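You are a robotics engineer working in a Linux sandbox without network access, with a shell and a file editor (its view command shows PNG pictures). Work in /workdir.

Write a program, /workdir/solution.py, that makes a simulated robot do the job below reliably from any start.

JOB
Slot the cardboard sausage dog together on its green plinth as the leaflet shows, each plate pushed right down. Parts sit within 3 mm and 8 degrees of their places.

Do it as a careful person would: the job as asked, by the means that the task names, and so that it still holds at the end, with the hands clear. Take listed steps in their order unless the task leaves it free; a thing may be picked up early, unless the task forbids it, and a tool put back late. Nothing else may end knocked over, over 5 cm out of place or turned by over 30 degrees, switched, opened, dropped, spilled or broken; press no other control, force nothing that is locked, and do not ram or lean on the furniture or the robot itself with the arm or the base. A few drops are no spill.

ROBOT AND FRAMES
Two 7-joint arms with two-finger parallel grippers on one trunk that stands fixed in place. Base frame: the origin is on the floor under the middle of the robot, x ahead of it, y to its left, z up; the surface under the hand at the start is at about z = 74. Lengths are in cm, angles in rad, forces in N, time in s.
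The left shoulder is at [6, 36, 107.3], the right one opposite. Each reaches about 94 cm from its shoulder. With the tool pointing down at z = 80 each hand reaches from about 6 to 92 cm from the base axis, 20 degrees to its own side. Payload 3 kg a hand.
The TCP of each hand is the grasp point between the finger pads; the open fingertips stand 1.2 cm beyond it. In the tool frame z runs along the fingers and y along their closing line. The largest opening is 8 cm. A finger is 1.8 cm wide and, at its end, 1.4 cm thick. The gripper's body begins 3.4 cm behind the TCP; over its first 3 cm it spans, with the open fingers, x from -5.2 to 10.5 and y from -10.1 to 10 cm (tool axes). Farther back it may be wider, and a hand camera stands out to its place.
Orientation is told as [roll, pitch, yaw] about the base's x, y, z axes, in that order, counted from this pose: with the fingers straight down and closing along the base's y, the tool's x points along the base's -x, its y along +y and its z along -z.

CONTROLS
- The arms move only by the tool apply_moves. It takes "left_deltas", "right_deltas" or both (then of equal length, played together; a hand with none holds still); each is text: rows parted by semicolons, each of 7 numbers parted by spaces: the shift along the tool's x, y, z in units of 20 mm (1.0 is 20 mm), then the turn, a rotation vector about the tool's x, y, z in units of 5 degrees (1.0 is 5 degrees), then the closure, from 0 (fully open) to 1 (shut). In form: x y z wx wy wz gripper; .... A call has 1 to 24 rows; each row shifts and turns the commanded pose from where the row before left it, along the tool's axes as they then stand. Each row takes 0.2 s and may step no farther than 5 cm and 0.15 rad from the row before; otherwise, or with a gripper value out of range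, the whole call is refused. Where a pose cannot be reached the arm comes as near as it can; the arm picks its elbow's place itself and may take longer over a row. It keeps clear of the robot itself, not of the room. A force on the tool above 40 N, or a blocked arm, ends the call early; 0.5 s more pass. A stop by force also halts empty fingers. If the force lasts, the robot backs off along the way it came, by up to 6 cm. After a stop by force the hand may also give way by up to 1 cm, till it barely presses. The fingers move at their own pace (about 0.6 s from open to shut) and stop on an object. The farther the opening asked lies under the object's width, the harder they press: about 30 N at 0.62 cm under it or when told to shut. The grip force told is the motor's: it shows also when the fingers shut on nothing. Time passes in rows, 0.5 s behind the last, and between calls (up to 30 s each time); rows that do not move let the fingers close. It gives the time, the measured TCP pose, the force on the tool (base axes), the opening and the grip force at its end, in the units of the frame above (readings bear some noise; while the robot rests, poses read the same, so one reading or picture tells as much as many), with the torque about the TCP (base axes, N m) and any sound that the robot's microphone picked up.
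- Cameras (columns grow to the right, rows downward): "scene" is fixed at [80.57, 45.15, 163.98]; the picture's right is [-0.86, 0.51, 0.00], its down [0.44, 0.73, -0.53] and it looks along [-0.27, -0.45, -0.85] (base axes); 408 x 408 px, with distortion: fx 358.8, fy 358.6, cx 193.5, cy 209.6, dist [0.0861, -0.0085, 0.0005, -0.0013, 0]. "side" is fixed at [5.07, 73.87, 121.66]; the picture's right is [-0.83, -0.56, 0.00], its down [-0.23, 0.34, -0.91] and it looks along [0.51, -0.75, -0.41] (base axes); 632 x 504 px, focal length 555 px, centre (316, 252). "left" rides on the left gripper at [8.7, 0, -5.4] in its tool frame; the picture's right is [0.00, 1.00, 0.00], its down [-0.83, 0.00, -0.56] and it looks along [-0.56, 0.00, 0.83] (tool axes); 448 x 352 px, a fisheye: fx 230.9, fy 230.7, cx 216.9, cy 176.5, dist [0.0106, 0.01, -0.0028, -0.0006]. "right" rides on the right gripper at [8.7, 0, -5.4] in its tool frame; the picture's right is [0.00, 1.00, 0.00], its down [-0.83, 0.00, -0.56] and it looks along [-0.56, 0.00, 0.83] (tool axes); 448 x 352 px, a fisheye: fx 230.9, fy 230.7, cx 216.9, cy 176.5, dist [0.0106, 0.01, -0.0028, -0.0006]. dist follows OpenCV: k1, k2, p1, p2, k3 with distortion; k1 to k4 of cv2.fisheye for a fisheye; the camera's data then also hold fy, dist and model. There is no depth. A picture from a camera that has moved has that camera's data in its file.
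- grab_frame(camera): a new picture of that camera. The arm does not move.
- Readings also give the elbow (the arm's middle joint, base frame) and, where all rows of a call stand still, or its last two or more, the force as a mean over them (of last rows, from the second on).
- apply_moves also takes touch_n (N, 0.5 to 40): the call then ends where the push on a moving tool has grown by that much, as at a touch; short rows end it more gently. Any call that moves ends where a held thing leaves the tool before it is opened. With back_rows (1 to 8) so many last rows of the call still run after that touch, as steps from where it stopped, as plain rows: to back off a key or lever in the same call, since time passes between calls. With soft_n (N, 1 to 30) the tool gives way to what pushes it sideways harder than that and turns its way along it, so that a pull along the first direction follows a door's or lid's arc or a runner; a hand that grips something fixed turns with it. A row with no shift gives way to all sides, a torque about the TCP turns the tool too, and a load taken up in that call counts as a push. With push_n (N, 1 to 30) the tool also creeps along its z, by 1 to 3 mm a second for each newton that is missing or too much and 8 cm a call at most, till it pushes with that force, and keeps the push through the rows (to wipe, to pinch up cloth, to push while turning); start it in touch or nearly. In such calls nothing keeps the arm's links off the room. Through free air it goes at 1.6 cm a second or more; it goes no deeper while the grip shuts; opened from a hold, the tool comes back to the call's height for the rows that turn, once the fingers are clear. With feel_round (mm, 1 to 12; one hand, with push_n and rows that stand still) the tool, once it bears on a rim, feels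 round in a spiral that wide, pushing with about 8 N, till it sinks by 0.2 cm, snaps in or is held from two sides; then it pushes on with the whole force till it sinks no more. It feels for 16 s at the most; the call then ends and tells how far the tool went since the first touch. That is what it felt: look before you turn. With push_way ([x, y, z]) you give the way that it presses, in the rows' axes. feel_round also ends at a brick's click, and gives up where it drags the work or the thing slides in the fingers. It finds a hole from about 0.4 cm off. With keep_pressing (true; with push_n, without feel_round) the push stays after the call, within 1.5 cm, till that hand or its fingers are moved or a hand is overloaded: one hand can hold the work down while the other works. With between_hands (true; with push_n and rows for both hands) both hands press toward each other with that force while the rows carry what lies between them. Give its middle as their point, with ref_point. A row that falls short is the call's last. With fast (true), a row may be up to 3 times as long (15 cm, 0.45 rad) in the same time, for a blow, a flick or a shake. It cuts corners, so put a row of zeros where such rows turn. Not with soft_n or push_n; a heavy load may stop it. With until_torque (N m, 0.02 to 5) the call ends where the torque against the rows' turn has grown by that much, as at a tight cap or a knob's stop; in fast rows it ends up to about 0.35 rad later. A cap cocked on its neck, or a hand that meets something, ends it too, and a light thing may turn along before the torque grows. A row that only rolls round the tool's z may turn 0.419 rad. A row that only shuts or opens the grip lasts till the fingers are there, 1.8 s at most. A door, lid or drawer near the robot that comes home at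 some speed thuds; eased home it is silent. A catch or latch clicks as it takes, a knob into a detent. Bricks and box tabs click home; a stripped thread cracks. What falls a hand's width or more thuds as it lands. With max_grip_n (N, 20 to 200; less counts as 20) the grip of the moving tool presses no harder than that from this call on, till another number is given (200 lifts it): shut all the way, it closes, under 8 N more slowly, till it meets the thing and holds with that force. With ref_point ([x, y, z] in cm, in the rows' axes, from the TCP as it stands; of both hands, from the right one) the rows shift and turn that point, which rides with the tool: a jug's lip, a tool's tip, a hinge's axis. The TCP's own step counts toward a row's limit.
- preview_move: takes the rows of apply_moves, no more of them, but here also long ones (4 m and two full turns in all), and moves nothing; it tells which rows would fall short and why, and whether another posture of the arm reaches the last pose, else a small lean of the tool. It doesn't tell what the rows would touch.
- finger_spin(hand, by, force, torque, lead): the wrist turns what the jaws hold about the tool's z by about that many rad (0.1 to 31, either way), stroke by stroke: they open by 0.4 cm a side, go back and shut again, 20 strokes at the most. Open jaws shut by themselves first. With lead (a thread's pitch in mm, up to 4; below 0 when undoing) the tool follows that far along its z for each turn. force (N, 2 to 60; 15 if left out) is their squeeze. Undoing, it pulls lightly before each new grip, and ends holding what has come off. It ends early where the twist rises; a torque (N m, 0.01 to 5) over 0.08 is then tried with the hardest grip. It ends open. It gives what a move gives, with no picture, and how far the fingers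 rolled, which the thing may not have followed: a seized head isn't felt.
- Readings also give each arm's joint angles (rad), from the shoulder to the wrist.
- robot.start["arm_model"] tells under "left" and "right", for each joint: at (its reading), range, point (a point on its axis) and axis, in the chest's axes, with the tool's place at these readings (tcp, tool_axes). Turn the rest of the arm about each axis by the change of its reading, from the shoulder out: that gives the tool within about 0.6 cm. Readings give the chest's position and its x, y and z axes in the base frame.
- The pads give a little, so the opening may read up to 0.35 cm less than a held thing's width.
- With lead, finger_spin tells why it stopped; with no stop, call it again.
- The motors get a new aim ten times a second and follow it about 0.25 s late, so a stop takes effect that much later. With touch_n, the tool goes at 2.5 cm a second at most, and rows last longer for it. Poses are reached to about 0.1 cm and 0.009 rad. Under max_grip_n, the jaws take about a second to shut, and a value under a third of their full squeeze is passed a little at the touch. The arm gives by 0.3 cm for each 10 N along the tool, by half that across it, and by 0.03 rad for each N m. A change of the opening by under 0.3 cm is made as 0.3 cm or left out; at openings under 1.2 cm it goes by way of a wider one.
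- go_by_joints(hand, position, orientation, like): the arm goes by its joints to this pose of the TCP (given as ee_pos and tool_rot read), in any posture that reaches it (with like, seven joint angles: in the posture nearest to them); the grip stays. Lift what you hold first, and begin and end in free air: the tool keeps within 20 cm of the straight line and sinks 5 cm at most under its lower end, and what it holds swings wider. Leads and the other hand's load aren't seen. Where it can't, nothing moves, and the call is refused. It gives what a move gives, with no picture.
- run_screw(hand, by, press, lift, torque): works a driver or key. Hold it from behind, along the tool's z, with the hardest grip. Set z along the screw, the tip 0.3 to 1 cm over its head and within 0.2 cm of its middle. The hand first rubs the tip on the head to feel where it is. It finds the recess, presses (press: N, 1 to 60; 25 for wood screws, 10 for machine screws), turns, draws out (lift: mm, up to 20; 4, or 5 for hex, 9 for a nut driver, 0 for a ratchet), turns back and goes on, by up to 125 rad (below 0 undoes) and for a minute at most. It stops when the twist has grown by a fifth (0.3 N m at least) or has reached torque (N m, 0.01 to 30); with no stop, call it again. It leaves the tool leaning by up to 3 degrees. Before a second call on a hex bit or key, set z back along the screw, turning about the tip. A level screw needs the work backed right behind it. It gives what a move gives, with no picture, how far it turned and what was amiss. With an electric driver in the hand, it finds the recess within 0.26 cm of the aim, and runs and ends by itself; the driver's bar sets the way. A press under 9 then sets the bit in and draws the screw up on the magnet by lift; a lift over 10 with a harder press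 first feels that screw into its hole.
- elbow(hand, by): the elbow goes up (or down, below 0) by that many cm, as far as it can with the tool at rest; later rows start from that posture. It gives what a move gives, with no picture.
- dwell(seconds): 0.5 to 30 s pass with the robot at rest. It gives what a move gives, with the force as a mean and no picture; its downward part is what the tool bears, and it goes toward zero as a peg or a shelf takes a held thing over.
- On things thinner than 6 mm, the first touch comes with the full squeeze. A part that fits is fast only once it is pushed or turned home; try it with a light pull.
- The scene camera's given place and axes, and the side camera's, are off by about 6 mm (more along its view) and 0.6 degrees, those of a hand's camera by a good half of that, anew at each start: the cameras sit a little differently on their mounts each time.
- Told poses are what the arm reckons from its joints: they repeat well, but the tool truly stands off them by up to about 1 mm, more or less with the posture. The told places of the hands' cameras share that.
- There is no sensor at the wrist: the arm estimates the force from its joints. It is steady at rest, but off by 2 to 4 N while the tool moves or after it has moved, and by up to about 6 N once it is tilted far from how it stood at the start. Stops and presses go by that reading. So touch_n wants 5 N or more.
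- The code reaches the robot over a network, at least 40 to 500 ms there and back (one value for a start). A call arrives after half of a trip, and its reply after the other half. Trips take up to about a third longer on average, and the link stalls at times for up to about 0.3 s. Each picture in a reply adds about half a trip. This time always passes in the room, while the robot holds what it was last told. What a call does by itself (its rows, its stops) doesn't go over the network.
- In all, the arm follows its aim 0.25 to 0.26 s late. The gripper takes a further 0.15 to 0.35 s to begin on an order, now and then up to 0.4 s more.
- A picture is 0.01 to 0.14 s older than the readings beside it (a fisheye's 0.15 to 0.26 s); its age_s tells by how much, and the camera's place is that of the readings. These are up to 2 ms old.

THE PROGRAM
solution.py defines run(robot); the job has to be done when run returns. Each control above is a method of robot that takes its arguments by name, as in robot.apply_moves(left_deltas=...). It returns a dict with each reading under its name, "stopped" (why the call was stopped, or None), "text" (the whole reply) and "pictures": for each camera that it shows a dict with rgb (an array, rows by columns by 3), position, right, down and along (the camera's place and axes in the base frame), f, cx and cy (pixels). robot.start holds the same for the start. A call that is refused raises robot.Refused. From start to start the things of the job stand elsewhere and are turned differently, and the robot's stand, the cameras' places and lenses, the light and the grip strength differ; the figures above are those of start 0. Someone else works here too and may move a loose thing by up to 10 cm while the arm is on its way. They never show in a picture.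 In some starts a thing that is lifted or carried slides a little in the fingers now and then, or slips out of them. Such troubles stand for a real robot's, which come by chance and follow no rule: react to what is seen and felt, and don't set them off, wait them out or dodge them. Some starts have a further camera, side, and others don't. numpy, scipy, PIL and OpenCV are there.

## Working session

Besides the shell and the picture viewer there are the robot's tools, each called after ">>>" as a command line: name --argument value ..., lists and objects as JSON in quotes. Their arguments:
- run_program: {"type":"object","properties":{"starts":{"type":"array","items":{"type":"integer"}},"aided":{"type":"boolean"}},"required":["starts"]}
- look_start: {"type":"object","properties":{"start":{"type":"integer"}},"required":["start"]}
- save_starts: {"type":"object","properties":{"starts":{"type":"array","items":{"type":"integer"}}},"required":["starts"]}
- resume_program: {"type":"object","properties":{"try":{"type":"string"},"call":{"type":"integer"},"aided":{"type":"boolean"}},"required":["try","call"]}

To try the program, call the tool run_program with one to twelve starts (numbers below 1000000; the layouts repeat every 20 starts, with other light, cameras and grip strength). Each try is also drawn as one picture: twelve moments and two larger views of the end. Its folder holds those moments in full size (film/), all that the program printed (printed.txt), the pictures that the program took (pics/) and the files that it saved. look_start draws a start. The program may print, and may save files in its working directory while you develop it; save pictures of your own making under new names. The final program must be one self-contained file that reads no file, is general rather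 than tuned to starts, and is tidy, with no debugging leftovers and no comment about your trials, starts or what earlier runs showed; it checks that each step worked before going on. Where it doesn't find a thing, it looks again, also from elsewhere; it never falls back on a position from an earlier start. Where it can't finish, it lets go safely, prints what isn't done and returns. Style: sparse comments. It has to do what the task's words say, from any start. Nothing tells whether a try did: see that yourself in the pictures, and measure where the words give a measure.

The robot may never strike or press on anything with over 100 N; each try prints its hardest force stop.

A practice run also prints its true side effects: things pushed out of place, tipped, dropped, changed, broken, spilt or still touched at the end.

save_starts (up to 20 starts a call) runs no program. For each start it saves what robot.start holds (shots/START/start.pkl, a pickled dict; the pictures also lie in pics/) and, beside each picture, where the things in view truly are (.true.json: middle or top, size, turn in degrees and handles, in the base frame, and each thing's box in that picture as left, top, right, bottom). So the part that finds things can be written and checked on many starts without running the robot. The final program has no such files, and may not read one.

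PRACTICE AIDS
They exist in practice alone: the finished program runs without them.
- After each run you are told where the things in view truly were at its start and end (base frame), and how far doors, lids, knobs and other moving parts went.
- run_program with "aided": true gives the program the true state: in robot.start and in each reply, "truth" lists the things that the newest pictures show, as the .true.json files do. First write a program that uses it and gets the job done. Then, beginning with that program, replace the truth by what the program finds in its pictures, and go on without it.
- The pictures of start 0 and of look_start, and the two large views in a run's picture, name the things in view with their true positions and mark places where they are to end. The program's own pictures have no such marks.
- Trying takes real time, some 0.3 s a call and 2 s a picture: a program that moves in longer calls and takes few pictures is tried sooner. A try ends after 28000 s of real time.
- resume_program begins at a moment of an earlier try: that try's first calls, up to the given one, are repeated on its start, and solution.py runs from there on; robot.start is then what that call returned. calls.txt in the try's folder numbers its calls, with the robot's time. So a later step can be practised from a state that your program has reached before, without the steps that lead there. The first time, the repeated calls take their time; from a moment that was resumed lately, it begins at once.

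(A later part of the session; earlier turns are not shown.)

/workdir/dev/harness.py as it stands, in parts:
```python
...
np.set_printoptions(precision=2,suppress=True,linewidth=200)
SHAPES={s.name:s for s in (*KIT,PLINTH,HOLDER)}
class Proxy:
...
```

```bash
cd /workdir && sed -i 's/(\*KIT,PLINTH,HOLDER)/(*KIT,PLINTH,HOLDER,RACK)/' dev/off.py dev/harness.py && sed -n 1,540p src/e_job.py
```

```text
# ---------------------------------------------------------------- grips and seats

LEANS = (0, -0.22, 0.35, 0.55, 0.75)
ASIDES = (0, 0.6, -0.6, 1.3, -1.3, 2.0, -2.0, 2.6, -2.6)
FLIP = pose(turn=(0, np.pi, 0))
# how a plate is held: the fingers' offset from its middle, and how far they reach down over it
HOLDS = {LEG: (0, 3.0), BODY: (-1.2, 2.8), RED: (0, 2.15), YELLOW: (0, 1.85), BLUE: (0, 1.65), COLLAR: (1.4, 2.6),
         HEAD: (0, 2.2), MUZZLE: (1.35, 2.0), NOSE: (1.35, 1.4), EAR: (0, 1.7)}


def grip_of(shape, hold=None):
    """The tool's pose in the frame of the plate that it holds."""
    offset, depth = hold or HOLDS[shape]
    top = 4.2 if shape is BODY else shape.height
    grip = pose((offset, top - depth + TIP, 0), (np.pi / 2, 0, 0))
    return FLIP @ grip if shape is BODY else grip


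def top_of(part, aside=0.0):
    """The tool's pose with its fingertips on a standing plate."""
    return levelled(part.T) @ pose((0, part.shape.height + TIP, aside), (np.pi / 2, 0, 0))


def on_tips(p, yaw, lean):
    """The tool's pose with its fingertips down at a point, leaning so that the camera rises."""
    return raised(tool_down(p, yaw), 0.9 * abs(np.sin(lean))) @ pose(turn=(0, lean, 0)) @ pose(-TIP * UP)


def run_in(tool):
    """The poses, upright and then leaning, from which a hand comes in along its fingers."""
    start = tool @ pose(-(8 + 20 * (1 + tool[2, 2])) * UP)
    return tool_down(start[:3, 3] + 3 * UP, heading(tool)), start


def grips_on(part, angles=np.arange(24) * np.pi / 12, asides=ASIDES, leans=LEANS):
    """Ways to take a plate however it lies: (merit, kind, tool pose, opening).

    The kinds: by its 'faces', by its 'sides' so that the other hand can take it over, or by any other 'edges'.
    """
    shape, slope = part.shape, np.arccos(min(part.normal[2], 1))
    middle = carry(part.T, (-1.2, 2.1, 0)) if shape is BODY else part.centre
    frames = []
    if slope < 0.9:
        way = -part.laid()[:3, 0] if shape is BODY else part.laid()[:3, 1]
        lean = pose(middle, turn_onto(UP, part.normal) * (slope > 0.1))
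        frames += [('edges' if a else 'sides', lean @ flat((0, 0, 0), np.arctan2(way[1], way[0]) + a)) for a in angles]
    if slope > 0.2:
        frames += [(kind, flat(middle, np.arctan2(part.normal[1], part.normal[0]) + k * np.pi / 2))
                   for k, kind in enumerate(('edges', 'faces') * 2) if kind == 'edges' or slope > 0.75]
    points = carry(part.T, np.vstack([shape.face + z * UP for z in (-THICK / 2, THICK / 2)]))
    for (kind, frame), aside, depth in product(frames, asides, (2.2, 1.3)):
        frame = frame @ pose((aside - 9.6 * (shape is BODY and kind == 'sides'), 0, 0))
        kind = 'edges' if kind == 'sides' and abs(aside) > 0.7 else kind
        P = carry(inv(frame), points)
        halves = [P[abs(P[:, 0] - x) < 0.45] for x in (-0.45, 0.45)]
        if not all(map(len, halves)):
            continue
        Q = np.vstack(halves)
        tip, skew = Q[:, 2].max() - depth, 0
        if kind != 'faces':
            tip = max(Q[:, 2].min(), -0.9, Q[:, 2].max() - 4.2)
            skew = max(abs(end(halves[0][:, 1]) - end(halves[1][:, 1])) for end in (np.min, np.max))
            if depth < 2 or skew > 0.55 or np.ptp(P[abs(P[:, 0]) < 1.6, 1]) > 7.6:
                continue
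        y = Q[Q[:, 2] >= tip, 1]
        for margin, lean in product((1.6, 0.9), leans):
            if np.ptp(y) + margin <= 8:
                tool = frame @ on_tips((0, (y.min() + y.max()) / 2, tip), 0, lean)
                how = 'edges' if lean and kind == 'sides' else kind
                merit = 0.15 * (depth + margin - abs(aside)) - (how == 'edges') - 2 * skew - 4 * (1 + tool[2, 2])
                yield merit, how, tool, np.ptp(y) + margin


class Seat:
    """A plate's place on its host, and the heights above it at which the plate meets something on the way down.

    It is caught at stops[0] if it is off along its width, at stops[1] if it is off through its thickness and at
    stops[2] if both. At release the fingers have to let go; they then press on it, aside from its middle.
    """

    def __init__(self, shape, host, place, stops, release=0.0, aside=0.0):
        self.shape, self.host, self.place = shape, host, place
        self.stops, self.release, self.aside = stops, release, aside
        self.free = max(min(stops) - 0.5, release + 0.2)

    def way_in(self, height):
        """The plate's poses on the way down from a height, relative to its place."""
        return pose((0, height, 0)), pose((0, self.release or -0.3, 0))

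    def offsets(self, height):
        """What to try when the plate is caught at a height; nothing if it should not have met anything there."""
        near = [abs(height - stop) < 0.35 for stop in self.stops]
        ways = [way for way, hit in zip(((1, 0, 0), (0, 0, 1)), near) if hit or near[2]]
        return [step * np.array(way) for size in (0.12, 0.24) for way in ways for step in (size, -size)]


class Socket(Seat):
    """A leg's slot in the plinth. It has no lead-in, so the leg goes in corner first and is then set straight."""

    def __init__(self, x):
        super().__init__(LEG, PLINTH, upright((x, 0, -1.0), -np.pi / 2), (1.0, 1.0, 1.6))
        self.free = 0.35

    def way_in(self, height):
        corner = ((-0.4, 1.3, 0.2), (-0.4, 0.55, 0.2), (0.03, 0.55, 0.2), (0.12, 0.55, 0), (0.08, -0.3, 0))
        return [pose((x, y, 0)) @ about((2.8, 0, 0), -tilt * UP) for x, y, tilt in corner]

    def offsets(self, height):
        return [np.array((0, 0, z)) for z in (0.12, -0.12, 0.24, -0.24) if height < 1.9]


def crossing(shape, host, slot, release, aside=0.0):
    x, end, mouth = host.slots[slot]
    depth = shape.slots[0][1]
    return Seat(shape, host, pose((x, end - depth, 0), (0, -np.pi / 2, 0)),
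                (depth, mouth - end, depth + mouth - end), release, aside)


SEATS = [
    Socket(-9.6),
    Socket(9.6),
    Seat(BODY, PLINTH, upright((0, 0, 2.8), 0), (2.0, 3.0, 5.0)),
    *(crossing(shape, BODY, 6 + k, 1.65 if k < 2 else 1.25)
      for k, shape in enumerate((RED, YELLOW, RED, YELLOW, BLUE, YELLOW, BLUE))),
    crossing(COLLAR, BODY, 3, 0.4, -1.1),
    crossing(HEAD, BODY, 2, 1.85),
    crossing(MUZZLE, BODY, 1, 0.4, 1.0),
    crossing(NOSE, BODY, 0, 0.35),
    crossing(EAR, HEAD, 1, 1.15),
    crossing(EAR, HEAD, 2, 1.15),
]
ATTEMPTS = 14
SPINE, LAST_RIB, OVERHANGING = SEATS[2], SEATS[9], SEATS[10:]


# ---------------------------------------------------------------- the job

class Job:
    def __init__(self, robot):
        self.arms = self.left, self.right = Arm(robot, 'left'), Arm(robot, 'right')
        self.floor = 74.3
        self.plinth = self.holder = self.mat = self.dog_place = None
        self.waiting, self.dog = [], {}
        self.racks, self.grooves, self.tried = [], [], []
        self.steadied = self.room_made = False

    @property
    def plates(self):
        return [*self.waiting, *self.dog.values()]

    @property
    def boards(self):
        return [p for p in (self.plinth, self.holder, *self.racks) if p]

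    @property
    def middle(self):
        return self.mat[1, 3]

    @property
    def missing(self):
        known = [p.shape for p in (*self.plates, self.left.load, self.right.load) if p]
        return {shape: n - known.count(shape) for shape, n in KIT.items() if n > known.count(shape)}

    def other(self, arm):
        return self.right if arm is self.left else self.left

    def host(self, seat):
        return next((p for p in (self.plinth, self.holder, *self.dog.values()) if p and p.shape is seat.host), None)

    def target(self, seat):
        return self.host(seat).T @ seat.place

    def obstacles(self, *but):
        """Points on the plates, the boards and the leaflet behind them."""
        leaflet = [carry(self.mat, grid([18.5 + 0.55 * z], np.arange(-23, 22), z)) for z in range(24)]
        return np.vstack([*leaflet, *(p.skin for p in (*self.plates, *self.boards) if p not in but)])

    def surroundings(self, part):
        """The obstacles and the table round a plate."""
        points, span = self.obstacles(part), np.arange(-13, 13.1, 1.3)
        near = points[np.linalg.norm((points - part.centre)[:, :2], axis=1) < (34 if part.shape is BODY else 24)]
        return np.vstack([near, grid(part.centre[0] + span, part.centre[1] + span, self.floor)])

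    def ground(self, P):
        """The height of the mat, or of a board on it, under each point."""
        z = np.full(len(P), self.floor)
        for board in self.boards:
            z[np.all(abs(carry(inv(board.T), P)[:, :2]) < board.shape.size[:2] / 2, 1)] = board.p[2]
        return z

    def on_mat(self, p):
        x, y, _ = carry(inv(self.mat), p)
        return -14 < x < 15 and abs(y) < 36

    # ------------------------------------------------------------ getting about

    def height_between(self, arm, a, b):
        """The tool height at which the hand and its load, should that slide, pass over all between two places."""
        if not self.plates:
            return self.floor + 15
        P = np.vstack([p.hull for p in self.plates])
        way = (b - a)[:2]
        along = np.clip((P - a)[:, :2] @ way / (way @ way + 1e-9), 0, 1)
        distance = np.linalg.norm((P - a)[:, :2] - np.outer(along, way), axis=1)
        zones = [(12.5, -2.0), (max(arm.opening, 8 - 8 * arm.closure) / 2 + 3.5, TIP + 1.5)]
        if arm.load:
            Q = carry(arm.load.held, arm.load.shape.hull)
            zones.append((np.hypot(Q[:, 0], Q[:, 1]).max() + 1.5, Q[:, 2].max() + 3.2))
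        return max(P[distance < radius, 2].max(initial=self.floor + 1.8) + above for radius, above in zones)

    def travel(self, arm, goal, **options):
        here, there = arm.aim[:3, 3], goal[:3, 3]
        z = self.height_between(arm, here, there)
        corners = [raised(T, z - T[2, 3]) for T in (arm.aim, goal) if T[2, 3] < z - 0.05]
        if here[2] > z and there[2] < z - 0.05:
            corners = corners[-1:]
        arm.go(*corners, goal, **options)

    def view_from(self, arm, goal):
        if self.plates:
            goal = raised(goal, max(self.height_between(arm, goal[:3, 3], goal[:3, 3]) - goal[2, 3], 0))
        self.travel(arm, goal, rest=1)
        return arm.look()

    def unsteady(self):
        if self.steadied:
            self.steadied = False
            T = self.right.aim
            self.right.go(raised(T, 2), tool_down(T[:3, 3] + 4 * UP, heading(T)), stride=1)

    def park(self, arm):
        if arm is self.right:
            self.unsteady()
        spot = tool_down((50, arm.sign * 38 + 4, self.floor + 22), -arm.sign * 0.8)
        if np.linalg.norm(arm.p - spot[:3, 3]) > 1:
            self.travel(arm, spot)
            if not arm.load:
                arm.unwind()

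    def side_of(self, p):
        """The arm on whose side of the table a place lies, or None for the middle."""
        y = p[1] - self.middle
        return None if abs(y) < 15 else self.left if y > 0 else self.right

    def nearest(self, p):
        return min(self.arms, key=lambda arm: arm.stretch(tool_down(p, 0)))

    def make_way(self, arm, p=None):
        """Clears the other hand away; the steadying hand stays for work at a place that is far enough from it."""
        if arm is self.right:
            self.unsteady()
        if not self.steadied or p is None or self.side_of(p) is not self.left:
            self.park(self.other(arm))

    # ------------------------------------------------------------ looking round

    def overview(self, arm):
        """Views of one rack and of the holder."""
        x, y, top = self.plinth.p
        spots = ((x - 10, y + 29 * arm.sign), (x - 24, y + 29 * arm.sign), (44, y + 8 * arm.sign))
        return [self.view_from(arm, tool_down((px, py, top + 17), 0)) for px, py in spots]

    def views_round(self, arm, p):
        """Views of a place from several sides."""
        self.make_way(arm)
        if not arm.load:
            arm.go(raised(arm.aim, max(self.floor + 14 - arm.p[2], 0)))
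            arm.closure = 1
        spots = [tool_down((p[0] + dx, p[1], self.floor + 16), yaw * arm.sign)
                 for dx, yaw in ((-2, -1.5), (-7, -0.3), (-2, 1.2), (0, -2.7))]
        return [self.view_from(arm, arm.within_reach(T)) for T in spots]

    def locate(self, shape):
        """Finds the plinth or the holder, from farther and farther around."""
        for x, y, z in ((46, 28, 27.5), (56, 20, 27.5), (50, 16, 34)):
            views = [self.view_from(arm, tool_down((x, arm.sign * y + 4, self.floor + z), 0)) for arm in self.arms]
            board = find_board(views, shape, self.floor + shape.size[2], self.plates)
            if board:
                return board
        raise Trouble(f'the {shape.name} was not found')

    def survey(self):
        self.plinth = self.locate(PLINTH)
        views, tops = [], []
        for arm in self.arms:
            views += self.overview(arm)
            shots = views[-1:]
            x, y, top = self.plinth.p
            for yaw, z in ((-1.57, 17), (-0.8, 14), (0.8, 14)):
                shots.append(self.view_from(arm, arm.within_reach(tool_down((x, y, top + z), yaw * arm.sign), 65)))
            arm.closure = 1
            shots.append(self.view_from(arm, tool_down((x - 6, y, top + 7), 0)))
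            arm.closure = 0.75
            seen = calibrate(shots, self.plinth)
            note('cal', seen, arm.camera.mount, self.plinth.p)  # DBG
            tops.append(self.plinth.p[2])
            self.park(arm)
            if seen < 0.5:
                raise Trouble('the plinth is not where it was seen')
        self.floor = np.mean(tops) - PLINTH.size[2]
        self.take_stock(views)
        note(len(self.waiting), 'parts', [s.name for s in self.missing])  # DBG
        self.grooves = [levelled(p.T) for p in self.waiting if p.shape is not BODY]
        self.place_racks()

    def place_racks(self):
        """Tells from the plates in them where the racks stand, and the mat between them."""
        racks = [[T for T in self.grooves if arm.sign * (T[1, 3] - self.plinth.p[1]) > 0] for arm in self.arms]
        if not all(racks):
            raise Trouble('the plates were not found')
        frame = flat((0, 0, self.floor), np.mean([yaw_of(T) for T in self.grooves]) + np.pi / 2)
        for places in racks:
            P = carry(inv(frame), [T[:3, 3] for T in places])
            self.racks.append(Part(RACK, frame @ pose((*(P.min(0) + P.max(0))[:2] / 2, RACK.size[2]))))
        self.mat = shifted(frame, (self.racks[0].p + self.racks[1].p) * (0.5, 0.5, 0))

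    def take_stock(self, views):
        """Adds the plates that are still unaccounted for and that the views show standing in grooves."""
        missing = self.missing
        survey = Survey(views, self.floor + LEVELS, {s.colour for s in missing})
        for shape, count in missing.items():
            if shape is MUZZLE:  # it has nearly the colour of the rack
                places = vacant_places([p for p in self.waiting if p.shape is not BODY])
            else:
                yaws = np.radians(np.arange(-102, -77, 2 if shape is BODY else 6))
                places = coloured_places(survey, shape, yaws, count + 5)
            foot = self.floor + (0.6 if shape is BODY else 0.4)
            found = confirm(views, shape, places, foot, count, self.plates)
            self.waiting += found
            if found and shape is BODY:
                self.holder = Part(HOLDER, flat((*found[0].p[:2], self.floor + HOLDER.size[2]), yaw_of(found[0].T)))

    def measure(self, view, seat, load):
        """Refines the pose of a seat's host in a view from above it; tells whether it is there."""
        host, others = self.host(seat), [*self.plates, load]
        copy = Part(host.shape, host.T)
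        others = [p for p in others if p and p is not host]
        if isinstance(host.shape, Board):
            copy.T = flat((*host.p[:2], self.floor + host.shape.size[2]), yaw_of(host.T))
            seen = fit([view], [copy], (0.3, 0.3, 0.04, 0.001, 0.001, 0.03), others)
        elif host.shape is BODY:
            copy.T = upright((*host.p[:2], self.floor + 4.2), yaw_of(host.T))
            seen = fit([view], [copy], (0.3, 0.04, 0.3, 0.004, 0.03, 0.002), others)
        else:
            seen = fit([view], [copy], (0.03, 0.02, 0.03, 0.01, 0.06, 0.015), others, frame=host.T @ pose((0, 2.2, 0)))
        note('  measure', host.shape.name, round(seen, 2), (inv(host.T) @ copy.T)[:3, 3], turn_of(inv(host.T) @ copy.T) * 57.3)  # DBG
        if seen > 0.35:
            self.relocate(host, copy.T)
        return seen > 0.35

    def relocate(self, thing, T):
        """The plinth and the dog on it move as one."""
        change = T @ inv(thing.T)
        for part in [self.plinth, *self.dog.values()] if thing.shape in (PLINTH, BODY) else [thing]:
            part.T = change @ part.T

    def follow(self, views, board):
        """Follows a board, and the dog if that stands on it, to where it is now."""
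        group = [board, self.dog[SPINE]] if board is self.plinth and SPINE in self.dog else [board]
        others = [p for p in self.plates if p not in group]

        def fitted(T, reaches):
            copies = [Part(p.shape, T @ inv(board.T) @ p.T) for p in group]
            seen = fit(views, copies, (0.6, 0.6, 0.01, 0.001, 0.001, 0.05), others, reaches)
            return seen - 0.01 * len(reaches), copies[0].T

        options = [fitted(board.T, (3, 2, 1.5)), fitted(board.T, (14, 10, 6, 3, 2, 1.5))]
        if max(seen for seen, _ in options) < 0.55 and (found := find_board(views, board.shape, board.p[2], ())):
            options.append(fitted(flat((*found.p[:2], board.p[2]), yaw_of(found.T)), (5, 3, 2, 1.5)))
        seen, T = max(options, key=lambda option: option[0])
        note('   follow', board.shape.name, [round(o[0], 2) for o in options], (inv(board.T) @ T)[:3, 3], turn_of(inv(board.T) @ T) * 57.3)  # DBG
        T = T if seen > 0.35 else self.locate(board.shape).T
        self.relocate(board, flat((*T[:2, 3], board.p[2]), yaw_of(T)))

    def absent(self, views, part):
        """Whether the views should show a thing where it is believed to be, and do not."""
        copy, others = Part(part.shape, part.T, part.sunk), [p for p in self.plates if p is not part]
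        if shown(views, part, others) < 60:
            return False
        seen = fit(views, [copy], (0.2, 0.2, 0.2, 0.02, 0.02, 0.02), others, (4, 2, 1.5))
        note('   present?', part.shape.name, seen) if seen < 0.55 else 0  # DBG
        return seen < 0.35

    def review(self, views, place):
        """Forgets the plates that have gone, and finds the missing ones that the views show."""
        self.waiting = [p for p in self.waiting if not self.absent(views, p)]
        for seat in SEATS[2::-1]:
            if seat in self.dog and len(self.dog) <= 3 and self.absent(views, self.dog[seat]):
                del self.dog[seat]
        if sum(self.missing.values()) > 2:
            self.take_stock(views)
        if MUZZLE in self.missing:
            places = places_along(self.grooves, place)
            self.waiting += confirm(views, MUZZLE, places, self.floor + 0.4, 1, self.plates, 0.7)
        for shape, count in self.missing.items():
            for _ in range(count):
                seats = [s for s in SEATS if s.shape is shape and s not in self.dog and self.host(s)]
                part = find_stray(views, shape, self.floor, self.plates, [self.target(s) for s in seats[:1]])
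                if not part:
                    break
                note('found', shape.name, part.centre, part.T[:3, 1], part.T[:3, 2])  # DBG
                truth(None, part)  # DBG
                seat = next((s for s in seats if self.sits(part, s)), None)
                if seat:
                    part.T, self.dog[seat] = self.target(seat), part
                else:
                    self.waiting.append(part)

    def look_again(self, place):
        """Looks at a place where something went wrong, and all over if that leaves a plate missing."""
        if place is not None:
            views = self.views_round(self.nearest(place), place)
            for board in (self.plinth, self.holder):
                if board and shown(views, board, self.plates) > 60:
                    self.follow(views, board)
            self.review(views, place)
        for arm, (ahead, out) in product(self.arms, ((0, 8), (-14, 10), (0, 28), (-14, 28))):
            if self.missing:
                spot = self.plinth.p + (ahead, arm.sign * out, 0)
                self.review(self.views_round(arm, spot), spot)

    def sits(self, part, seat):
        error = inv(self.target(seat)) @ part.T
        if part.shape is not BODY and error[0, 0] < 0:
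            error = error @ FLIP
        shifts = carry(error, part.shape.hull) - part.shape.hull
        return np.linalg.norm(shifts, axis=1).max() < 0.6 and abs(shifts[:, 1].mean()) < 0.3

    def check(self, views, seat):
        """Tells whether the views show a plate in its seat."""
        part = self.dog[seat]
        copy, others = Part(part.shape, self.target(seat)), [p for p in self.plates if p is not part]
        seen = fit(views, [copy], (0.15, 0.3, 0.15, 0.03, 0.05, 0.03), others, (4, 2, 1.5), copy.T @ pose((0, 3, 0)))
        error = inv(self.target(seat)) @ copy.T  # DBG
        note('  check', part.shape.name, seen, carry(error, (0, 3, 0)) - (0, 3, 0), turn_of(error) * 57.3)  # DBG
        return seen > 0.45 and self.sits(copy, seat)

    def views_of(self, arm, tool):
        """Two views, one from either side, of what lies under a tool pose."""
        ahead = max(heading(tool) + np.pi / 2, heading(tool) - np.pi / 2, key=lambda a: np.cos(a + 0.4 * arm.sign))
        p = carry(flat((*tool[:2, 3], self.floor + 11.7), ahead), (-3, 0, 0))
        return [self.view_from(arm, arm.within_reach(tool_down(p, ahead + arm.sign * yaw))) for yaw in (0.6, -0.6)]

    # ------------------------------------------------------------ handling

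    def draw_out(self, arm, part, *way):
        """Lifts a plate; rocking it keeps it from wedging in a groove and lifting the rack."""
        self.waiting.remove(part)
        arm.load, part.sunk = part, 0
        arm.go(*way, stride=0.6)
        start, swing = arm.aim, 0.005 if part.shape is BODY else 0.018
        arm.go(*(raised(turned(start, swing * (-1) ** k), 0.18 * k) for k in range(7) for _ in range(3)),
               raised(start, 1.5), raised(start, 2.2), raised(start, 3))

    def take(self, arm, part):
        """Takes a plate that stands upright."""
        shape = part.shape
        self.make_way(arm, part.p)
        grip = grip_of(shape)
        if shape is not BODY and np.cos(heading(part.T @ grip) + 0.9 * arm.sign) < 0:
            part.T = part.T @ FLIP
        arm.closure = 0.75
        views = self.views_of(arm, part.T @ grip)
        before = part.T  # DBG
        seen = fit(views, [part], (0.3, 0.1, 0.3, 0.015, 0.04, 0.003), self.plates, frame=part.T @ pose((0, 0.5, 0)))
        note('take', arm.side, shape.name, round(seen, 2), (inv(before) @ part.T)[:3, 3], turn_of(inv(before) @ part.T) * 57.3)  # DBG
        truth(arm, part)  # DBG
        if seen < 0.55:
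            self.waiting.remove(part)
            raise Trouble(f'the {shape.name} is not where it stood', part.p)
        goal = levelled(part.T) @ grip
        arm.go(raised(goal, arm.aim[2, 3] - goal[2, 3]))
        arm.go(raised(goal, 3), goal, stride=1.5)
        arm.settle(goal)
        arm.shut_on(part, 0.25, 0.6, max_grip_n=200)
        part.held = inv(grip)
        part.held[[0, 2], 3] = (inv(arm.T) @ levelled(part.T))[[0, 2], 3]
        self.draw_out(arm, part)

    def sink(self, arm, seat, target, start):
        """Lowers the held plate from a height above its seat; gives the height at which it ends."""
        held = arm.load.held
        first, *rest = (target @ T @ inv(held) for T in seat.way_in(start))
        if arm.move(first, stride=0.5, touch_n=8):
            arm.settle(first, held[:3, 3])
            gap(arm, self.host(seat), seat)  # DBG
            arm.move(*rest, stride=0.4, touch_n=7)
        note('    sink', round((arm.T @ held - target)[2, 3], 2), 'of', seat.release, seat.stops, arm.force)  # DBG
        return (arm.T @ held - target)[2, 3]

    def insert(self, arm, seat):
        """Lowers the held plate into its seat; where it is caught, it is lifted a little and tried beside that."""
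        part, entry = arm.load, seat.stops[2]
        self.travel(arm, raised(self.target(seat) @ inv(part.held), entry + 3), rest=1)
        if seat in OVERHANGING:
            self.steady()
        if not self.measure(arm.look(), seat, part):
            raise Trouble(f'the {seat.host.name} is not where it stood', self.target(seat)[:3, 3])
        target = levelled(self.target(seat))
        height = self.sink(arm, seat, target, entry + 0.3)
        tries = seat.offsets(height)
        while height > seat.free and tries:
            trial = target @ pose(tries.pop(0))
            arm.go(raised(arm.aim, arm.p[2] - arm.aim[2, 3] + 0.4), stride=0.5)
            reached = self.sink(arm, seat, trial, height + 0.4)
            if reached < height - 0.4:
                target, height, tries = trial, reached, seat.offsets(reached)
        if height > seat.free:
            arm.go(raised(arm.aim, max(entry + 2 - height, 1)), stride=0.5)
            raise Trouble(f'the {part.shape.name} does not go into its slot')

    def let_go(self, arm, T, resting=True):
        part = arm.load
        if resting:
            arm.go(raised(arm.aim, arm.p[2] - arm.aim[2, 3]))
        arm.set_opening(0.95)
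        part.T, part.stray = T, False
        arm.go(arm.aim @ pose(-(HOLDS[part.shape][1] + 0.8) * UP), stride=0.7)
        return part

    def press(self, arm, top):
        """Bears down with the shut fingers where they should meet a plate; gives how far above that they stay."""
        arm.closure = 1
        arm.go(raised(top, 1.2), rest=2)
        arm.move(*(raised(top, z) for z in (0.5, 0.2, -0.1, -0.4)), stride=0.5, touch_n=12)
        note('  press', round(arm.p[2] - top[2, 3], 2), arm.force)  # DBG
        return arm.p[2] - top[2, 3]

    def push_down(self, arm, seat):
        """Pushes a plate right down; tells whether it ends at the height of its seat."""
        height = self.press(arm, top_of(self.dog[seat], seat.aside))
        arm.go(raised(arm.aim, 2), stride=1)
        truth(arm, self.dog[seat], '  final')  # DBG
        return abs(height) < 0.25

    def steady(self):
        """The right hand bears on the last rib, so that work on the overhanging head does not tip the dog."""
        if self.steadied:
```

```bash
cd /workdir && sed -n 540,1064p src/e_job.py
```

```text
        if self.steadied:
            return
        if not self.left.load:
            self.park(self.left)
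        top = turned(top_of(self.dog[LAST_RIB]), 0.87)
        self.right.closure = 1
        self.travel(self.right, raised(top, 3.5))
        self.steadied = True
        if abs(self.press(self.right, top @ pose((0, 0, TIP), (0, -0.38, 0)) @ pose((-0.9, 0, -TIP)))) > 0.35:
            raise Trouble('the dog is not where it stood', self.plinth.p)

    def gap_to_racks(self, T):
        """How far the dog on a plinth at T stays from the middle of any plate that has to be taken beside it."""
        spine = carry(T, grid(np.linspace(-21.7, 15.4, 40), [0]))
        gaps = [9]
        for part in self.waiting:
            if part.shape not in (LEG, BODY):
                Q = carry(inv(part.T), spine)
                gaps += list(Q[abs(Q[:, 2]) < 11.5, 0] * np.sign(carry(inv(part.T), T[:3, 3])[0]))
        return min(gaps)

    def make_room(self, arm, seat):
        """Slides the plinth by the leg in it, by little, if the dog would stand in the way of the hands."""
        def cost(T, shift, yaw):
            strain = max(a.stretch(T @ s.place @ grip_of(s.shape)) for a, s in zip(self.arms, SEATS))
            return 20 * max(5.7 - self.gap_to_racks(T), 0) + 20 * max(strain - 67, 0) + abs(shift) + 20 * abs(yaw)

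        before = self.plinth.T
        if self.room_made or self.gap_to_racks(before) > 5.4:
            return
        self.room_made = True
        options = [(turned(shifted(before, (0, shift, 0)), yaw), shift, yaw)
                   for shift, yaw in product(np.arange(-4.25, 4.3, 0.25), np.radians(np.arange(-24, 25, 4)))]
        best, shift, yaw = min(options, key=lambda option: cost(*option))
        note('room', round(self.gap_to_racks(before), 2), shift, np.degrees(yaw), round(self.gap_to_racks(best), 2))  # DBG
        start = raised(arm.aim, arm.p[2] - arm.aim[2, 3] + 0.15)
        end = best @ inv(before) @ start
        self.plinth.T = best
        arm.go(start, *slid(start, (end - start)[:3, 3], yaw), stride=0.6)
        arm.go(*(raised(turned(end, 0.018 * (-1) ** k), 0.2 * k) for k in range(5) for _ in range(3)),
               raised(end, 1.5), raised(end, 3))
        self.insert(arm, seat)

    # ------------------------------------------------------------ plates that have slid or fallen

    def touch_down(self, arm, T):
        """Lowers the held plate onto a flat top, and learns from that how far it hangs down."""
        part = arm.load
        goal = T @ inv(part.held)
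        self.travel(arm, raised(goal, 3.2))
        if arm.move(raised(goal, -1.5), stride=0.4, touch_n=6):
            raise Trouble(f'the {part.shape.name} met nothing to stand on', T[:3, 3])
        note('  touch', arm.p[2] - goal[2, 3])  # DBG
        part.held = part.held @ pose((0, goal[2, 3] - arm.p[2] + 0.07, 0))

    def shelve(self, arm):
        """Stands the held plate where either hand can take it afresh: a leg on the plinth, the rest in the holder."""
        part = arm.load
        self.make_way(arm)
        if part.shape is not BODY and part.held[0, 0] < 0:
            part.held = part.held @ FLIP
        yaw = 0 if arm is self.right or part.shape is BODY else np.pi
        if part.shape is LEG:
            T = levelled(self.plinth.T @ upright((0, 0, 0), -np.pi / 2))
            self.touch_down(arm, T)
        else:
            def room(seat):
                T = self.target(seat)
                tool = T @ grip_of(seat.shape)
                near = min(np.linalg.norm((p.hull - T[:3, 3])[:, :2], axis=1).min() for p in self.plates)
                tight = max(0.3 - clearance(tool, 2, self.obstacles(self.holder)), 0)
                return min(near, 12) - max(max(a.stretch(tool) for a in self.arms) - 64, 0) - 10 * tight

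            self.holder = self.holder or self.locate(HOLDER)
            seat = max((Seat(part.shape, HOLDER, upright((x, 0, -1.15), yaw), (1.15,) * 3)
                        for x in ((0,) if part.shape is BODY else (-4, 0, 4))), key=room)
            if part.stray:
                self.touch_down(arm, self.target(seat) @ pose((0, 1.15, 0.9)))
            self.insert(arm, seat)
            T, part.sunk = self.target(seat), 1.3
        self.waiting.append(self.let_go(arm, T))

    def novelty(self, tool, load=None):
        """Zero for a new way of getting at a place, and less for each time that it was tried before."""
        changes = [inv(T) @ tool for T, loaded in self.tried if loaded == bool(load)]
        return -1.5 * sum(np.linalg.norm(d[:3, 3]) < 1 and np.linalg.norm(turn_of(d)) < 0.2 for d in changes)

    def ways_out(self, part, points):
        """The level shifts after which nothing is in the way of lifting a plate, the best first."""
        plate, tall = cKDTree(carry(part.T, part.shape.face[::2])), points[points[:, 2] > self.floor + 1.9]

        def free(P, shifts):
            met = [np.sum(plate.query(P - d, distance_upper_bound=0.4)[0] < 0.4) for d in (0.4 * UP, *shifts)]
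            return max(met) <= 1.3 * met[0] + 1

        def cost(shift):
            return 0.3 * np.linalg.norm(shift) - min(around.query((part.hull + shift)[:, :2])[0].min(), 2)

        around = cKDTree(tall[:, :2])
        sunk = part.normal[2] < 0.5 and np.any(part.hull[:, 2] < self.ground(part.hull) - 0.5)
        shifts = [0 * UP] + [flat(0 * UP, k * np.pi / 6)[:3, 0] * r for r in (1.5, 3, 5, 7) for k in range(12)]
        return [s for s in sorted(shifts[:1 if sunk else None], key=cost)
                if free(points, np.linspace(0, s, 12) + 0.4 * UP) and free(tall, s + np.linspace(UP, 12 * UP, 23))]

    def best_grip(self, part):
        """The arm, the kind of grip, its pose and opening and the way out that suit a stray plate best; or None."""
        points, options = self.surroundings(part), []
        ways = self.ways_out(part, points)
        for merit, kind, tool, opening in grips_on(part):
            if (room := clearance(tool, opening, points)) > 0.15:
                merit += min(room, 0.6) + self.novelty(tool)
                options += [(merit - 0.2 * arm.strain(tool) - 0.01 * arm.stretch(tool) - 0.05 * abs(arm.twist(tool)),
                             arm, kind, tool, opening) for arm in self.arms if arm.strain(tool) < 7]
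        note('   options', len(options), 'ways', len(ways))  # DBG
        for _, arm, kind, tool, opening in sorted(options, key=lambda option: -option[0])[:80]:
            for shift in ways:
                path = [*run_in(tool), tool, *slid(raised(tool, 0.4), shift, 0, 3),
                        *(shifted(tool, shift + z * UP) for z in (2, 4, 6, 9, 12))]
                if all(clearance(T, opening, points) > 0.1 for T in path):
                    self.make_way(arm)
                    if arm.can_reach(*path):
                        return arm, kind, tool, opening, shift
                    break
        return None

    def approach(self, arm, tool, short):
        """Comes in along the fingers of a hand that may lean, and stays short of the pose."""
        self.tried.append((tool, bool(arm.load)))
        above, start = run_in(tool)
        self.travel(arm, above)
        arm.go(start, tool @ pose(-short * UP), stride=1.5, rest=1)

    def back_out(self, arm):
        arm.go(*run_in(arm.aim)[::-1], stride=1.5)

    def pick_up(self, part, arm, kind, tool, opening, shift):
        """Takes a stray plate as it lies."""
        note('  grip', arm.side, part.shape.name, kind, tool[:3, 3], tool[:3, 2], heading(tool), opening, shift)  # DBG
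        arm.closure = 1 - opening / 8
        self.approach(arm, tool, TIP + 1 - carry(inv(tool), part.hull)[:, 2].min())
        arm.settle(arm.aim)
        if not arm.move(tool @ pose((0 if kind == 'faces' else 0.25) * UP), stride=0.3, touch_n=6):
            arm.go(arm.aim @ pose(-0.06 * UP))
        note('  down', (inv(tool) @ arm.T)[2, 3], arm.stop)  # DBG
        if (inv(tool) @ arm.T)[2, 3] < -0.55:
            self.back_out(arm)
            raise Trouble(f'the fingers do not get down beside the {part.shape.name}', part.centre)
        if kind == 'faces':
            arm.shut_on(part, 0.25, 0.6, max_grip_n=200)
            low, centre, jaw = part.hull[:, 2].min(), part.centre, arm.T[:3, 1]
            part.T = about(centre, turn_onto(part.normal, jaw * np.sign(part.normal @ jaw))) @ part.T
            part.T = shifted(part.T, jaw * ((arm.p - centre) @ jaw) + (low - part.hull[:, 2].min()) * UP)
        else:
            arm.shut_on(part, opening - 3, opening - 0.3, max_grip_n=20)
        note('  shut', arm.opening)  # DBG
        part.held = inv(arm.T) @ part.T
        self.draw_out(arm, part, *(shifted(arm.aim, 0.4 * UP + k * shift) for k in (0, 1) if shift.any()))
        arm.go(raised(arm.aim, 8), raised(tool_down(arm.p, heading(arm.T)), 11), stride=2)

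    def shifts_of(self, part, points):
        """Ways in which a plate can slide, those that end where there is room to grip it first."""
        low, high = part.hull[:, 2].min(), part.hull[:, 2].max()
        shadow = cKDTree(carry(part.T, part.shape.face[::3])[:, :2])
        things = points[(points[:, 2] > self.floor + 0.5) & (points[:, 2] < high + 0.3)]
        grips = list(grips_on(Part(part.shape, part.laid()), np.arange(12) * np.pi / 6, (0,), LEANS[:2]))

        def met(shift):
            return things[shadow.query((things - shift)[:, :2], distance_upper_bound=0.5)[0] < 0.5, 2]

        options, at_first = [], np.sum(met(0) > low + 0.3)
        for length, angle in product((1.5, 3, 5, 7, 10), np.arange(24) * np.pi / 12):
            shift = flat((0, 0, 0), angle)[:3, 0] * length
            blocked = any(np.sum(met(k * shift) > low + 0.3) > at_first * (k < 1) for k in (0.15, 0.3, 0.5, 0.75, 1))
            if self.on_mat(part.centre + shift) and not blocked:
                there = shift + (met(shift).max(initial=self.floor) + THICK / 2 - part.centre[2]) * UP
                rooms = [(merit, clearance(shifted(tool, there), width, points)) for merit, _, tool, width in grips]
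                gains = [merit + min(room, 1.5) - 0.06 * length for merit, room in rooms if room > 0.2]
                options.append((max(gains, default=0.06 * length - 3), shift))
        return [shift for _, shift in sorted(options, key=lambda option: -option[0])]

    def pushes_on(self, part):
        """Ways to push a plate along by its edge: the shift, and the poses of the shut fingers."""
        points, face = self.surroundings(part), carry(part.T, part.shape.face)
        for aside, shift in product((0, 2, -2), self.shifts_of(part, points)):
            frame = flat(part.centre * (1, 1, 0), np.arctan2(shift[1], shift[0])) @ pose((0, aside, 0))
            Q, P, length = carry(inv(frame), face), carry(inv(frame), points), np.linalg.norm(shift)
            if not np.any(abs(Q[:, 1]) < 0.3):
                continue
            Q = Q[abs(Q[:, 1]) < 1.6]
            back, _, height = Q[Q[:, 0].argmin()]
            below = (abs(P[:, 1]) < 2) & (P[:, 0] > back - 4) & (P[:, 0] < back + length) & (P[:, 2] < height)
            tip = (back - 2.1, 0, P[below, 2].max(initial=self.floor) + 0.1)
            for lean, k in product(LEANS, (0, 6, 3, 9, 1, 5, 7, 11, 2, 4, 8, 10)):
                start = frame @ on_tips(tip, k * np.pi / 6, lean)
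                path = [shifted(start, t * shift) for t in np.linspace(0, 1 + 1 / length, 6)]
                if (all(clearance(T, 0, points) > 0.2 for T in (*path, *run_in(start), *run_in(path[-1])))
                        and clearance(start, 0, part.skin) > 0.1 and not self.novelty(start)):
                    yield shift, path

    def nudge(self, part):
        """Pushes a plate that cannot be gripped to a better place; tells whether there was a way."""
        for shift, path in self.pushes_on(part):
            start = path[0]
            arm = min(self.arms, key=lambda a: max(a.strain(T) for T in path) + 0.01 * a.stretch(start))
            if arm.strain(start) < 7:
                self.make_way(arm)
                if arm.can_reach(*run_in(start), *path):
                    break
        else:
            return False
        note('nudge', arm.side, part.shape.name, part.centre, shift, start[:3, 3], start[:3, 2], heading(start))  # DBG
        arm.closure = 1
        self.approach(arm, start, 1.5)
        self.waiting.remove(part)
        touched = not arm.move(start @ pose(0.3 * UP), stride=0.3, touch_n=6)
        rise = arm.p[2] - start[2, 3] + 0.1 if touched else 0
        arm.go(raised(start, rise))
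        arm.move(raised(path[-1], rise), stride=0.45, touch_n=8)
        note('  nudged', touched, rise, arm.p - path[-1][:3, 3], arm.stop, arm.force)  # DBG
        self.back_out(arm)
        self.look_again(part.centre + shift)
        return True

    def slide_dog(self, T, lag=0.06):
        """Slides the dog by its tail to put the plinth at T; the pads give, so it lags behind the hand's turn."""
        body, plinth = self.dog[SPINE], self.plinth
        arm = self.nearest(carry(body.T, (14, 0, 0)))
        grips = [levelled(body.T) @ pose((14, 3.4 + TIP, 0), (np.pi / 2, 0, 0)) @ flat(0 * UP, a) for a in (0, np.pi)]
        grip = min(grips, key=lambda G: abs(arm.twist(G)))
        self.make_way(arm)
        arm.closure = 0.7
        self.approach(arm, grip, 0)
        arm.settle(grip)
        arm.shut_on(body, 0.25, 0.6, max_grip_n=200)
        way = slid(plinth.T, T[:3, 3] - plinth.p, wrap(yaw_of(T) - yaw_of(plinth.T)), 16)
        lead = -lag * np.clip(carry(inv(plinth.T) @ T, (-9.6, 0, 0))[1], -1, 1)
        arm.go(*(raised(turned(X @ inv(plinth.T) @ grip, lead), 0.12) for X in way), stride=0.8, rest=2)
        note('  slid', arm.force, arm.opening)  # DBG
        self.relocate(plinth, T)
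        arm.set_opening(2.4)
        self.back_out(arm)
        self.follow(self.views_round(arm, plinth.p), plinth)
        truth(None, self.dog[SPINE])  # DBG

    def step_aside(self, part):
        """Slides the dog away from a plate on the table that it hems in; tells whether that gained anything."""
        plinth = self.plinth
        rides = self.ground(part.centre[None])[0] == plinth.p[2] and part.hull[:, 2].min() > self.floor + 1
        if rides or SPINE not in self.dog:
            return False
        moving = [plinth, *self.dog.values()]
        dog = carry(inv(plinth.T), np.vstack([p.skin[::2] for p in moving]))
        rest = cKDTree(self.obstacles(*moving))

        def met(T):
            return np.sum(rest.query(carry(T, dog), distance_upper_bound=0.7)[0] < 0.7)

        def gain(T):
            gap = np.linalg.norm((carry(T, dog) - part.centre)[:, :2], axis=1).min()
            return min(gap, 9) - 0.1 * np.linalg.norm(T[:3, 3] - plinth.p)

        ways = [slid(plinth.T, (x, y, 0), yaw, 6)
                for x, y, yaw in product((-4, -2, 0, 2, 4), (-4, -2, 0, 2, 4), np.radians(np.arange(-24, 25, 6)))]
        for way in sorted(ways, key=lambda way: -gain(way[-1])):
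            if gain(way[-1]) < gain(plinth.T) + 1.5:
                break
            if max(map(met, way)) <= met(plinth.T) and not met(way[-1]):
                note('step aside', gain(plinth.T), gain(way[-1]), way[-1][:3, 3] - plinth.p, np.degrees(yaw_of(way[-1]) - yaw_of(plinth.T)))  # DBG
                if self.dog_place is None:
                    self.dog_place = plinth.T
                self.waiting.remove(part)
                self.slide_dog(way[-1])
                self.look_again(part.centre)
                return True
        return False

    def step_back(self):
        for lag in (0.06, 0.12, 0.18):
            if self.dog_place is not None:
                self.slide_dog(self.dog_place, lag)
                if abs(wrap(yaw_of(self.dog_place) - yaw_of(self.plinth.T))) < 0.045:
                    break
        self.dog_place = None

    def lay_flat(self, arm):
        """Lays the held plate down where there is room to take it by its sides."""
        part, points, options = arm.load, self.obstacles(), []
        if self.dog_place is not None:
            back = self.dog_place @ inv(self.plinth.T)
            points = np.vstack([points, *(carry(back, p.skin) for p in (self.plinth, *self.dog.values()))])
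        self.make_way(arm)
        spots = carry(self.mat, grid(np.arange(-12, 13, 1.5), np.arange(-33, 34, 1.5)))
        spots[:, 2] = self.ground(spots)
        higher = {z: cKDTree(points[points[:, 2] > z + 0.2, :2]) for z in set(spots[:, 2])}
        free = np.array([min(higher[p[2]].query(p[:2])[0], 8) - arm.strain(tool_down(p + UP, arm.neutral(pose(p))))
                         - (p[2] > self.floor) * (4 if part.shape is MUZZLE else 1) for p in spots])
        for side in (1, -1):
            tool = tool_down((0, 0, 0), 0)
            normal = side * (tool @ part.held)[:3, 2]
            if normal[2] < -0.1:
                continue
            fall = turn_onto(normal, UP)
            tilt = 0.6 * fall / np.linalg.norm(fall) if normal[2] < 0.6 else 0 * fall
            tool = pose(turn=tilt) @ tool
            hull = carry(tool @ part.held, part.shape.hull)
            lying = Part(part.shape, about(hull[hull[:, 2].argmin()], fall - tilt) @ tool @ part.held)
            origin = lying.centre
            while clearance(tool, 8, grid(range(-12, 13), range(-12, 13), origin[2] - 0.6), 9) < 0.15:
                origin[2] -= 0.2
            lying.T = shifted(lying.T, origin - lying.centre - 0.5 * UP)
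            _, _, pinch, opening = next(grips_on(lying, (0,)))
            for k, yaw in product(np.argsort(-free)[:150], np.arange(12) * np.pi / 6):
                spot = spots[k]
                W = flat(spot + 0.7 * UP, yaw) @ pose(-origin)
                outline = carry(W, lying.hull)
                if np.any(self.ground(0.7 * outline + 0.3 * spot) != spot[2]):
                    continue
                near = points[np.linalg.norm((points - spot)[:, :2], axis=1) < 24]
                rooms = [higher[spot[2]].query(outline[:, :2])[0].min(), clearance(W @ tool, min(arm.opening + 3, 8), near),
                         clearance(W @ pinch, opening, near)]
                strain = arm.strain(W @ tool) + min(a.strain(W @ pinch) for a in self.arms)
                merit = 2 * min(*rooms, 1.5) + 0.3 * free[k] - strain + self.novelty(W @ tool, part)
                options.append((merit, W @ tool, spot))
        options.sort(key=lambda option: -option[0])
        goal, spot = next((o[1:] for o in options[:40] if arm.can_reach(*run_in(o[1]), o[1])), options[0][1:])
        note('lay flat', spot, goal[:3, 2], heading(goal), options[0][0])  # DBG
        self.approach(arm, goal, 5)
        arm.move(goal, stride=0.5, touch_n=6)
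        arm.set_opening(min(arm.opening + 3, 8))
        arm.go(arm.aim @ pose(-3 * UP), stride=0.7)
        self.back_out(arm)
        self.look_again(spot)

    def hand_over(self, giver):
        """Turns a plate that is held by its sides upright, and takes it by its faces with the other hand."""
        taker, part = self.other(giver), giver.load
        self.make_way(giver)
        way = np.array([0.17, -giver.sign * 0.985, 0])
        lying = tool_down((0, 0, 0), 0) @ part.held
        down = flat((0, 0, 0), np.arctan2(way[1], way[0]) - np.arctan2(lying[1, 1], lying[0, 1])) @ tool_down((0, 0, 0), 0)
        level = pose(turn=np.pi / 2 * np.cross(way, UP)) @ down
        spot = np.array([46, self.middle, self.floor + 23]) - carry(level @ part.held, part.shape.centre) * (1, 1, 0)
        self.travel(giver, shifted(down, spot))
        try:
            giver.go(shifted(level, spot), rest=1)
            part.T = levelled(giver.T @ part.held)
            if part.shape is not BODY and part.T[0, 0] > 0:
                part.T = part.T @ FLIP
            grip = grip_of(part.shape, HOLDS[BODY] if part.shape is BODY else (0, 0.37 * part.shape.height))
            goal = shifted(part.T @ grip, -0.08 * way)
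            taker.closure = 0.7
            taker.go(raised(taker.aim, goal[2, 3] + 5 - taker.p[2]), raised(goal, 5))
            taker.go(goal, stride=0.6, touch_n=10)
            taker.settle(goal)
            taker.shut_on(part, 0.25, 0.6, max_grip_n=200)
            note('  handed', taker.opening, giver.opening, taker.force, giver.force)  # DBG
            giver.set_opening(min(giver.opening + 1.6, 8))
            taker.load, part.held = part, inv(grip)
            giver.go(giver.aim @ pose(-3 * UP), stride=1)
        finally:
            aside = tool_down((50, self.middle + taker.sign * 30, taker.p[2] + 3), 0)
            taker.go(raised(taker.aim, 3), aside)
            giver.go(shifted(down, spot))

    def put_right(self, arm):
        """Gets a plate that is held in some other way than it should be out of the hand."""
        part = arm.load
        part.stray = True
        upright_in_fingers = arm.opening < 0.7 and part.held[2, 1] < -0.93
        (self.shelve if upright_in_fingers else self.lay_flat)(arm)

    def rescue(self, part):
        """Brings a stray plate one step nearer to standing ready; tells whether there was a way."""
        arm, copy = self.nearest(part.centre), Part(part.shape, part.T)
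        self.make_way(arm)
        arm.closure = 1
        views = self.views_of(arm, tool_down(part.centre, np.arctan2(part.normal[1], part.normal[0] + 0.1) + np.pi / 2))
        others = [p for p in self.plates if p is not part]
        fit_stray(views, copy, others, (5, 3, 2))
        note('rescue', arm.side, part.shape.name, evidence(views, copy, others), copy.centre, copy.T[:3, 1], copy.T[:3, 2])  # DBG
        truth(None, copy)  # DBG
        if evidence(views, copy, others) > 0.55:
            part.T = copy.T
        elif self.absent(views, part):
            self.waiting.remove(part)
            raise Trouble(f'the {part.shape.name} is not where it lay', part.centre)
        grip = self.best_grip(part)
        if not grip:
            return self.step_aside(part) or self.nudge(part)
        arm, kind = grip[:2]
        self.pick_up(part, *grip)
        if self.dog_place is not None:
            self.lay_flat(arm)
            self.step_back()
        elif kind == 'sides':
            self.hand_over(arm)
            self.put_right(self.other(arm))
        else:
            self.put_right(arm)
        return True

    # ------------------------------------------------------------ building

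    def fetch(self, seat):
        """Gives the arm that holds a plate for the seat."""
        for _ in range(8):
            parts = [p for p in self.waiting if p.shape is seat.shape]
            shelved = any(not p.stray and not self.side_of(p.p) for p in parts)
            if shelved or not any(self.rescue(p) for p in parts if p.stray):
                break
        parts = [p for p in self.waiting if p.shape is seat.shape and not p.stray]
        if parts or seat in self.dog:
            self.step_back()
        if seat in self.dog:
            return None
        goal = raised(self.target(seat) @ grip_of(seat.shape), 4)
        able = [self.left] if seat in OVERHANGING or seat is SPINE else self.arms
        able = [arm for arm in able if arm.stretch(goal) < Arm.REACH]
        if not able or not parts:
            raise Trouble(f'no {seat.shape.name} is to be had' if able else 'the dog is out of reach')
        near = min(able, key=lambda a: a.stretch(goal))
        part = max(parts, key=lambda p: (not self.side_of(p.p), near.sign * p.p[1]))
        arm = self.side_of(part.p) or near
        if arm not in able:
            self.take(arm, part)
            self.shelve(arm)
            arm = near
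        if seat in OVERHANGING and self.side_of(part.p):
            self.steady()
        self.take(arm, part)
        return arm

    def fill(self, seat):
        arm = self.fetch(seat)
        if not arm:
            return
        self.insert(arm, seat)
        if not self.dog:
            self.make_room(arm, seat)
        part = self.dog[seat] = self.let_go(arm, self.target(seat), resting=not seat.release)
        if not (seat.release and self.push_down(arm, seat)):
            self.make_way(arm)
            if not self.check(self.views_of(arm, part.T @ grip_of(part.shape)), seat):
                del self.dog[seat]
                raise Trouble(f'the {part.shape.name} does not sit in its slot', part.p)

    def inspect(self):
        body, arm = self.dog[SPINE], self.left
        self.make_way(arm)
        arm.closure = 0
        spots = [tool_down(carry(body.T, (x, 13, 2)), yaw_of(body.T) + np.pi / 2 + yaw)
                 for x, yaw in ((-17, -0.9), (-12, 0.8), (-3, -0.8), (3, 0.8))]
        views = [self.view_from(arm, arm.within_reach(T)) for T in spots]
        copy = Part(BODY, body.T)
        if fit(views, [copy], (0.2, 0.1, 0.2, 0.02, 0.02, 0.005), [p for p in self.plates if p is not body]) < 0.45:
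            raise Trouble('the dog is not where it stood', self.plinth.p)
        self.relocate(body, copy.T)
        for seat in SEATS[:2:-1]:
            if not self.check(views, seat):
                top = top_of(self.dog[seat], seat.aside)
                arm = self.left if seat in OVERHANGING else self.nearest(top[:3, 3])
                self.make_way(arm)
                if seat in OVERHANGING:
                    self.steady()
                arm.closure = 1
                self.travel(arm, raised(top, 4))
                if not self.push_down(arm, seat):
                    raise Trouble(f'the {seat.shape.name} does not sit in its slot', self.dog.pop(seat).p)

    def recover(self, trouble):
        self.unsteady()
        for arm in self.arms:
            if 'reach' in str(arm.stop):
                arm.move(raised(turned(arm.T, -0.3 * arm.twist(arm.T)), 1))
            if not arm.load and -0.995 < arm.T[2, 2] < -0.5:
                self.back_out(arm)
        if trouble.place is not None or self.missing:
            self.look_again(trouble.place)
        for arm in self.arms:
            if arm.load:
                self.put_right(arm)

    def build(self):
        """Tells whether the dog is complete."""
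        trouble = None
        for _ in range(ATTEMPTS):
            try:
                if self.mat is None:
                    self.survey()
                    checkpoint(self)  # DBG
                elif trouble:
                    self.recover(trouble)
                while seat := next((s for s in SEATS if s not in self.dog), None):
                    self.fill(seat)
                    self.tried.clear()
                    checkpoint(self)  # DBG
                self.inspect()
                return True
            except Exception as setback:
                trouble = setback if isinstance(setback, Trouble) else Trouble(repr(setback))
                print('Setback:', trouble)
                note('BUG', traceback.format_exc()[-700:]) if trouble is not setback else 0  # DBG
                setback_seen(self, trouble)  # DBG
        return False

    def withdraw(self):
        """Puts down whatever is still held and clears both hands away."""
        for arm in self.arms[::-1]:
            with suppress(Exception):
                if arm.load:
                    self.put_right(arm)
            with suppress(Exception):
                if arm.load:
                    arm.move(raised(arm.aim, self.floor + 2 - arm.p[2]), stride=0.5, touch_n=6)
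                    arm.set_opening(8)
            with suppress(Exception):
                self.park(arm)


def run(robot):
    job = Job(robot)
    done = job.build()
    job.withdraw()
    unfilled = ', '.join(seat.shape.name for seat in SEATS if seat not in job.dog)
    print('The dog is complete.' if done else f'Not done: {unfilled or "the final check"}.')
```

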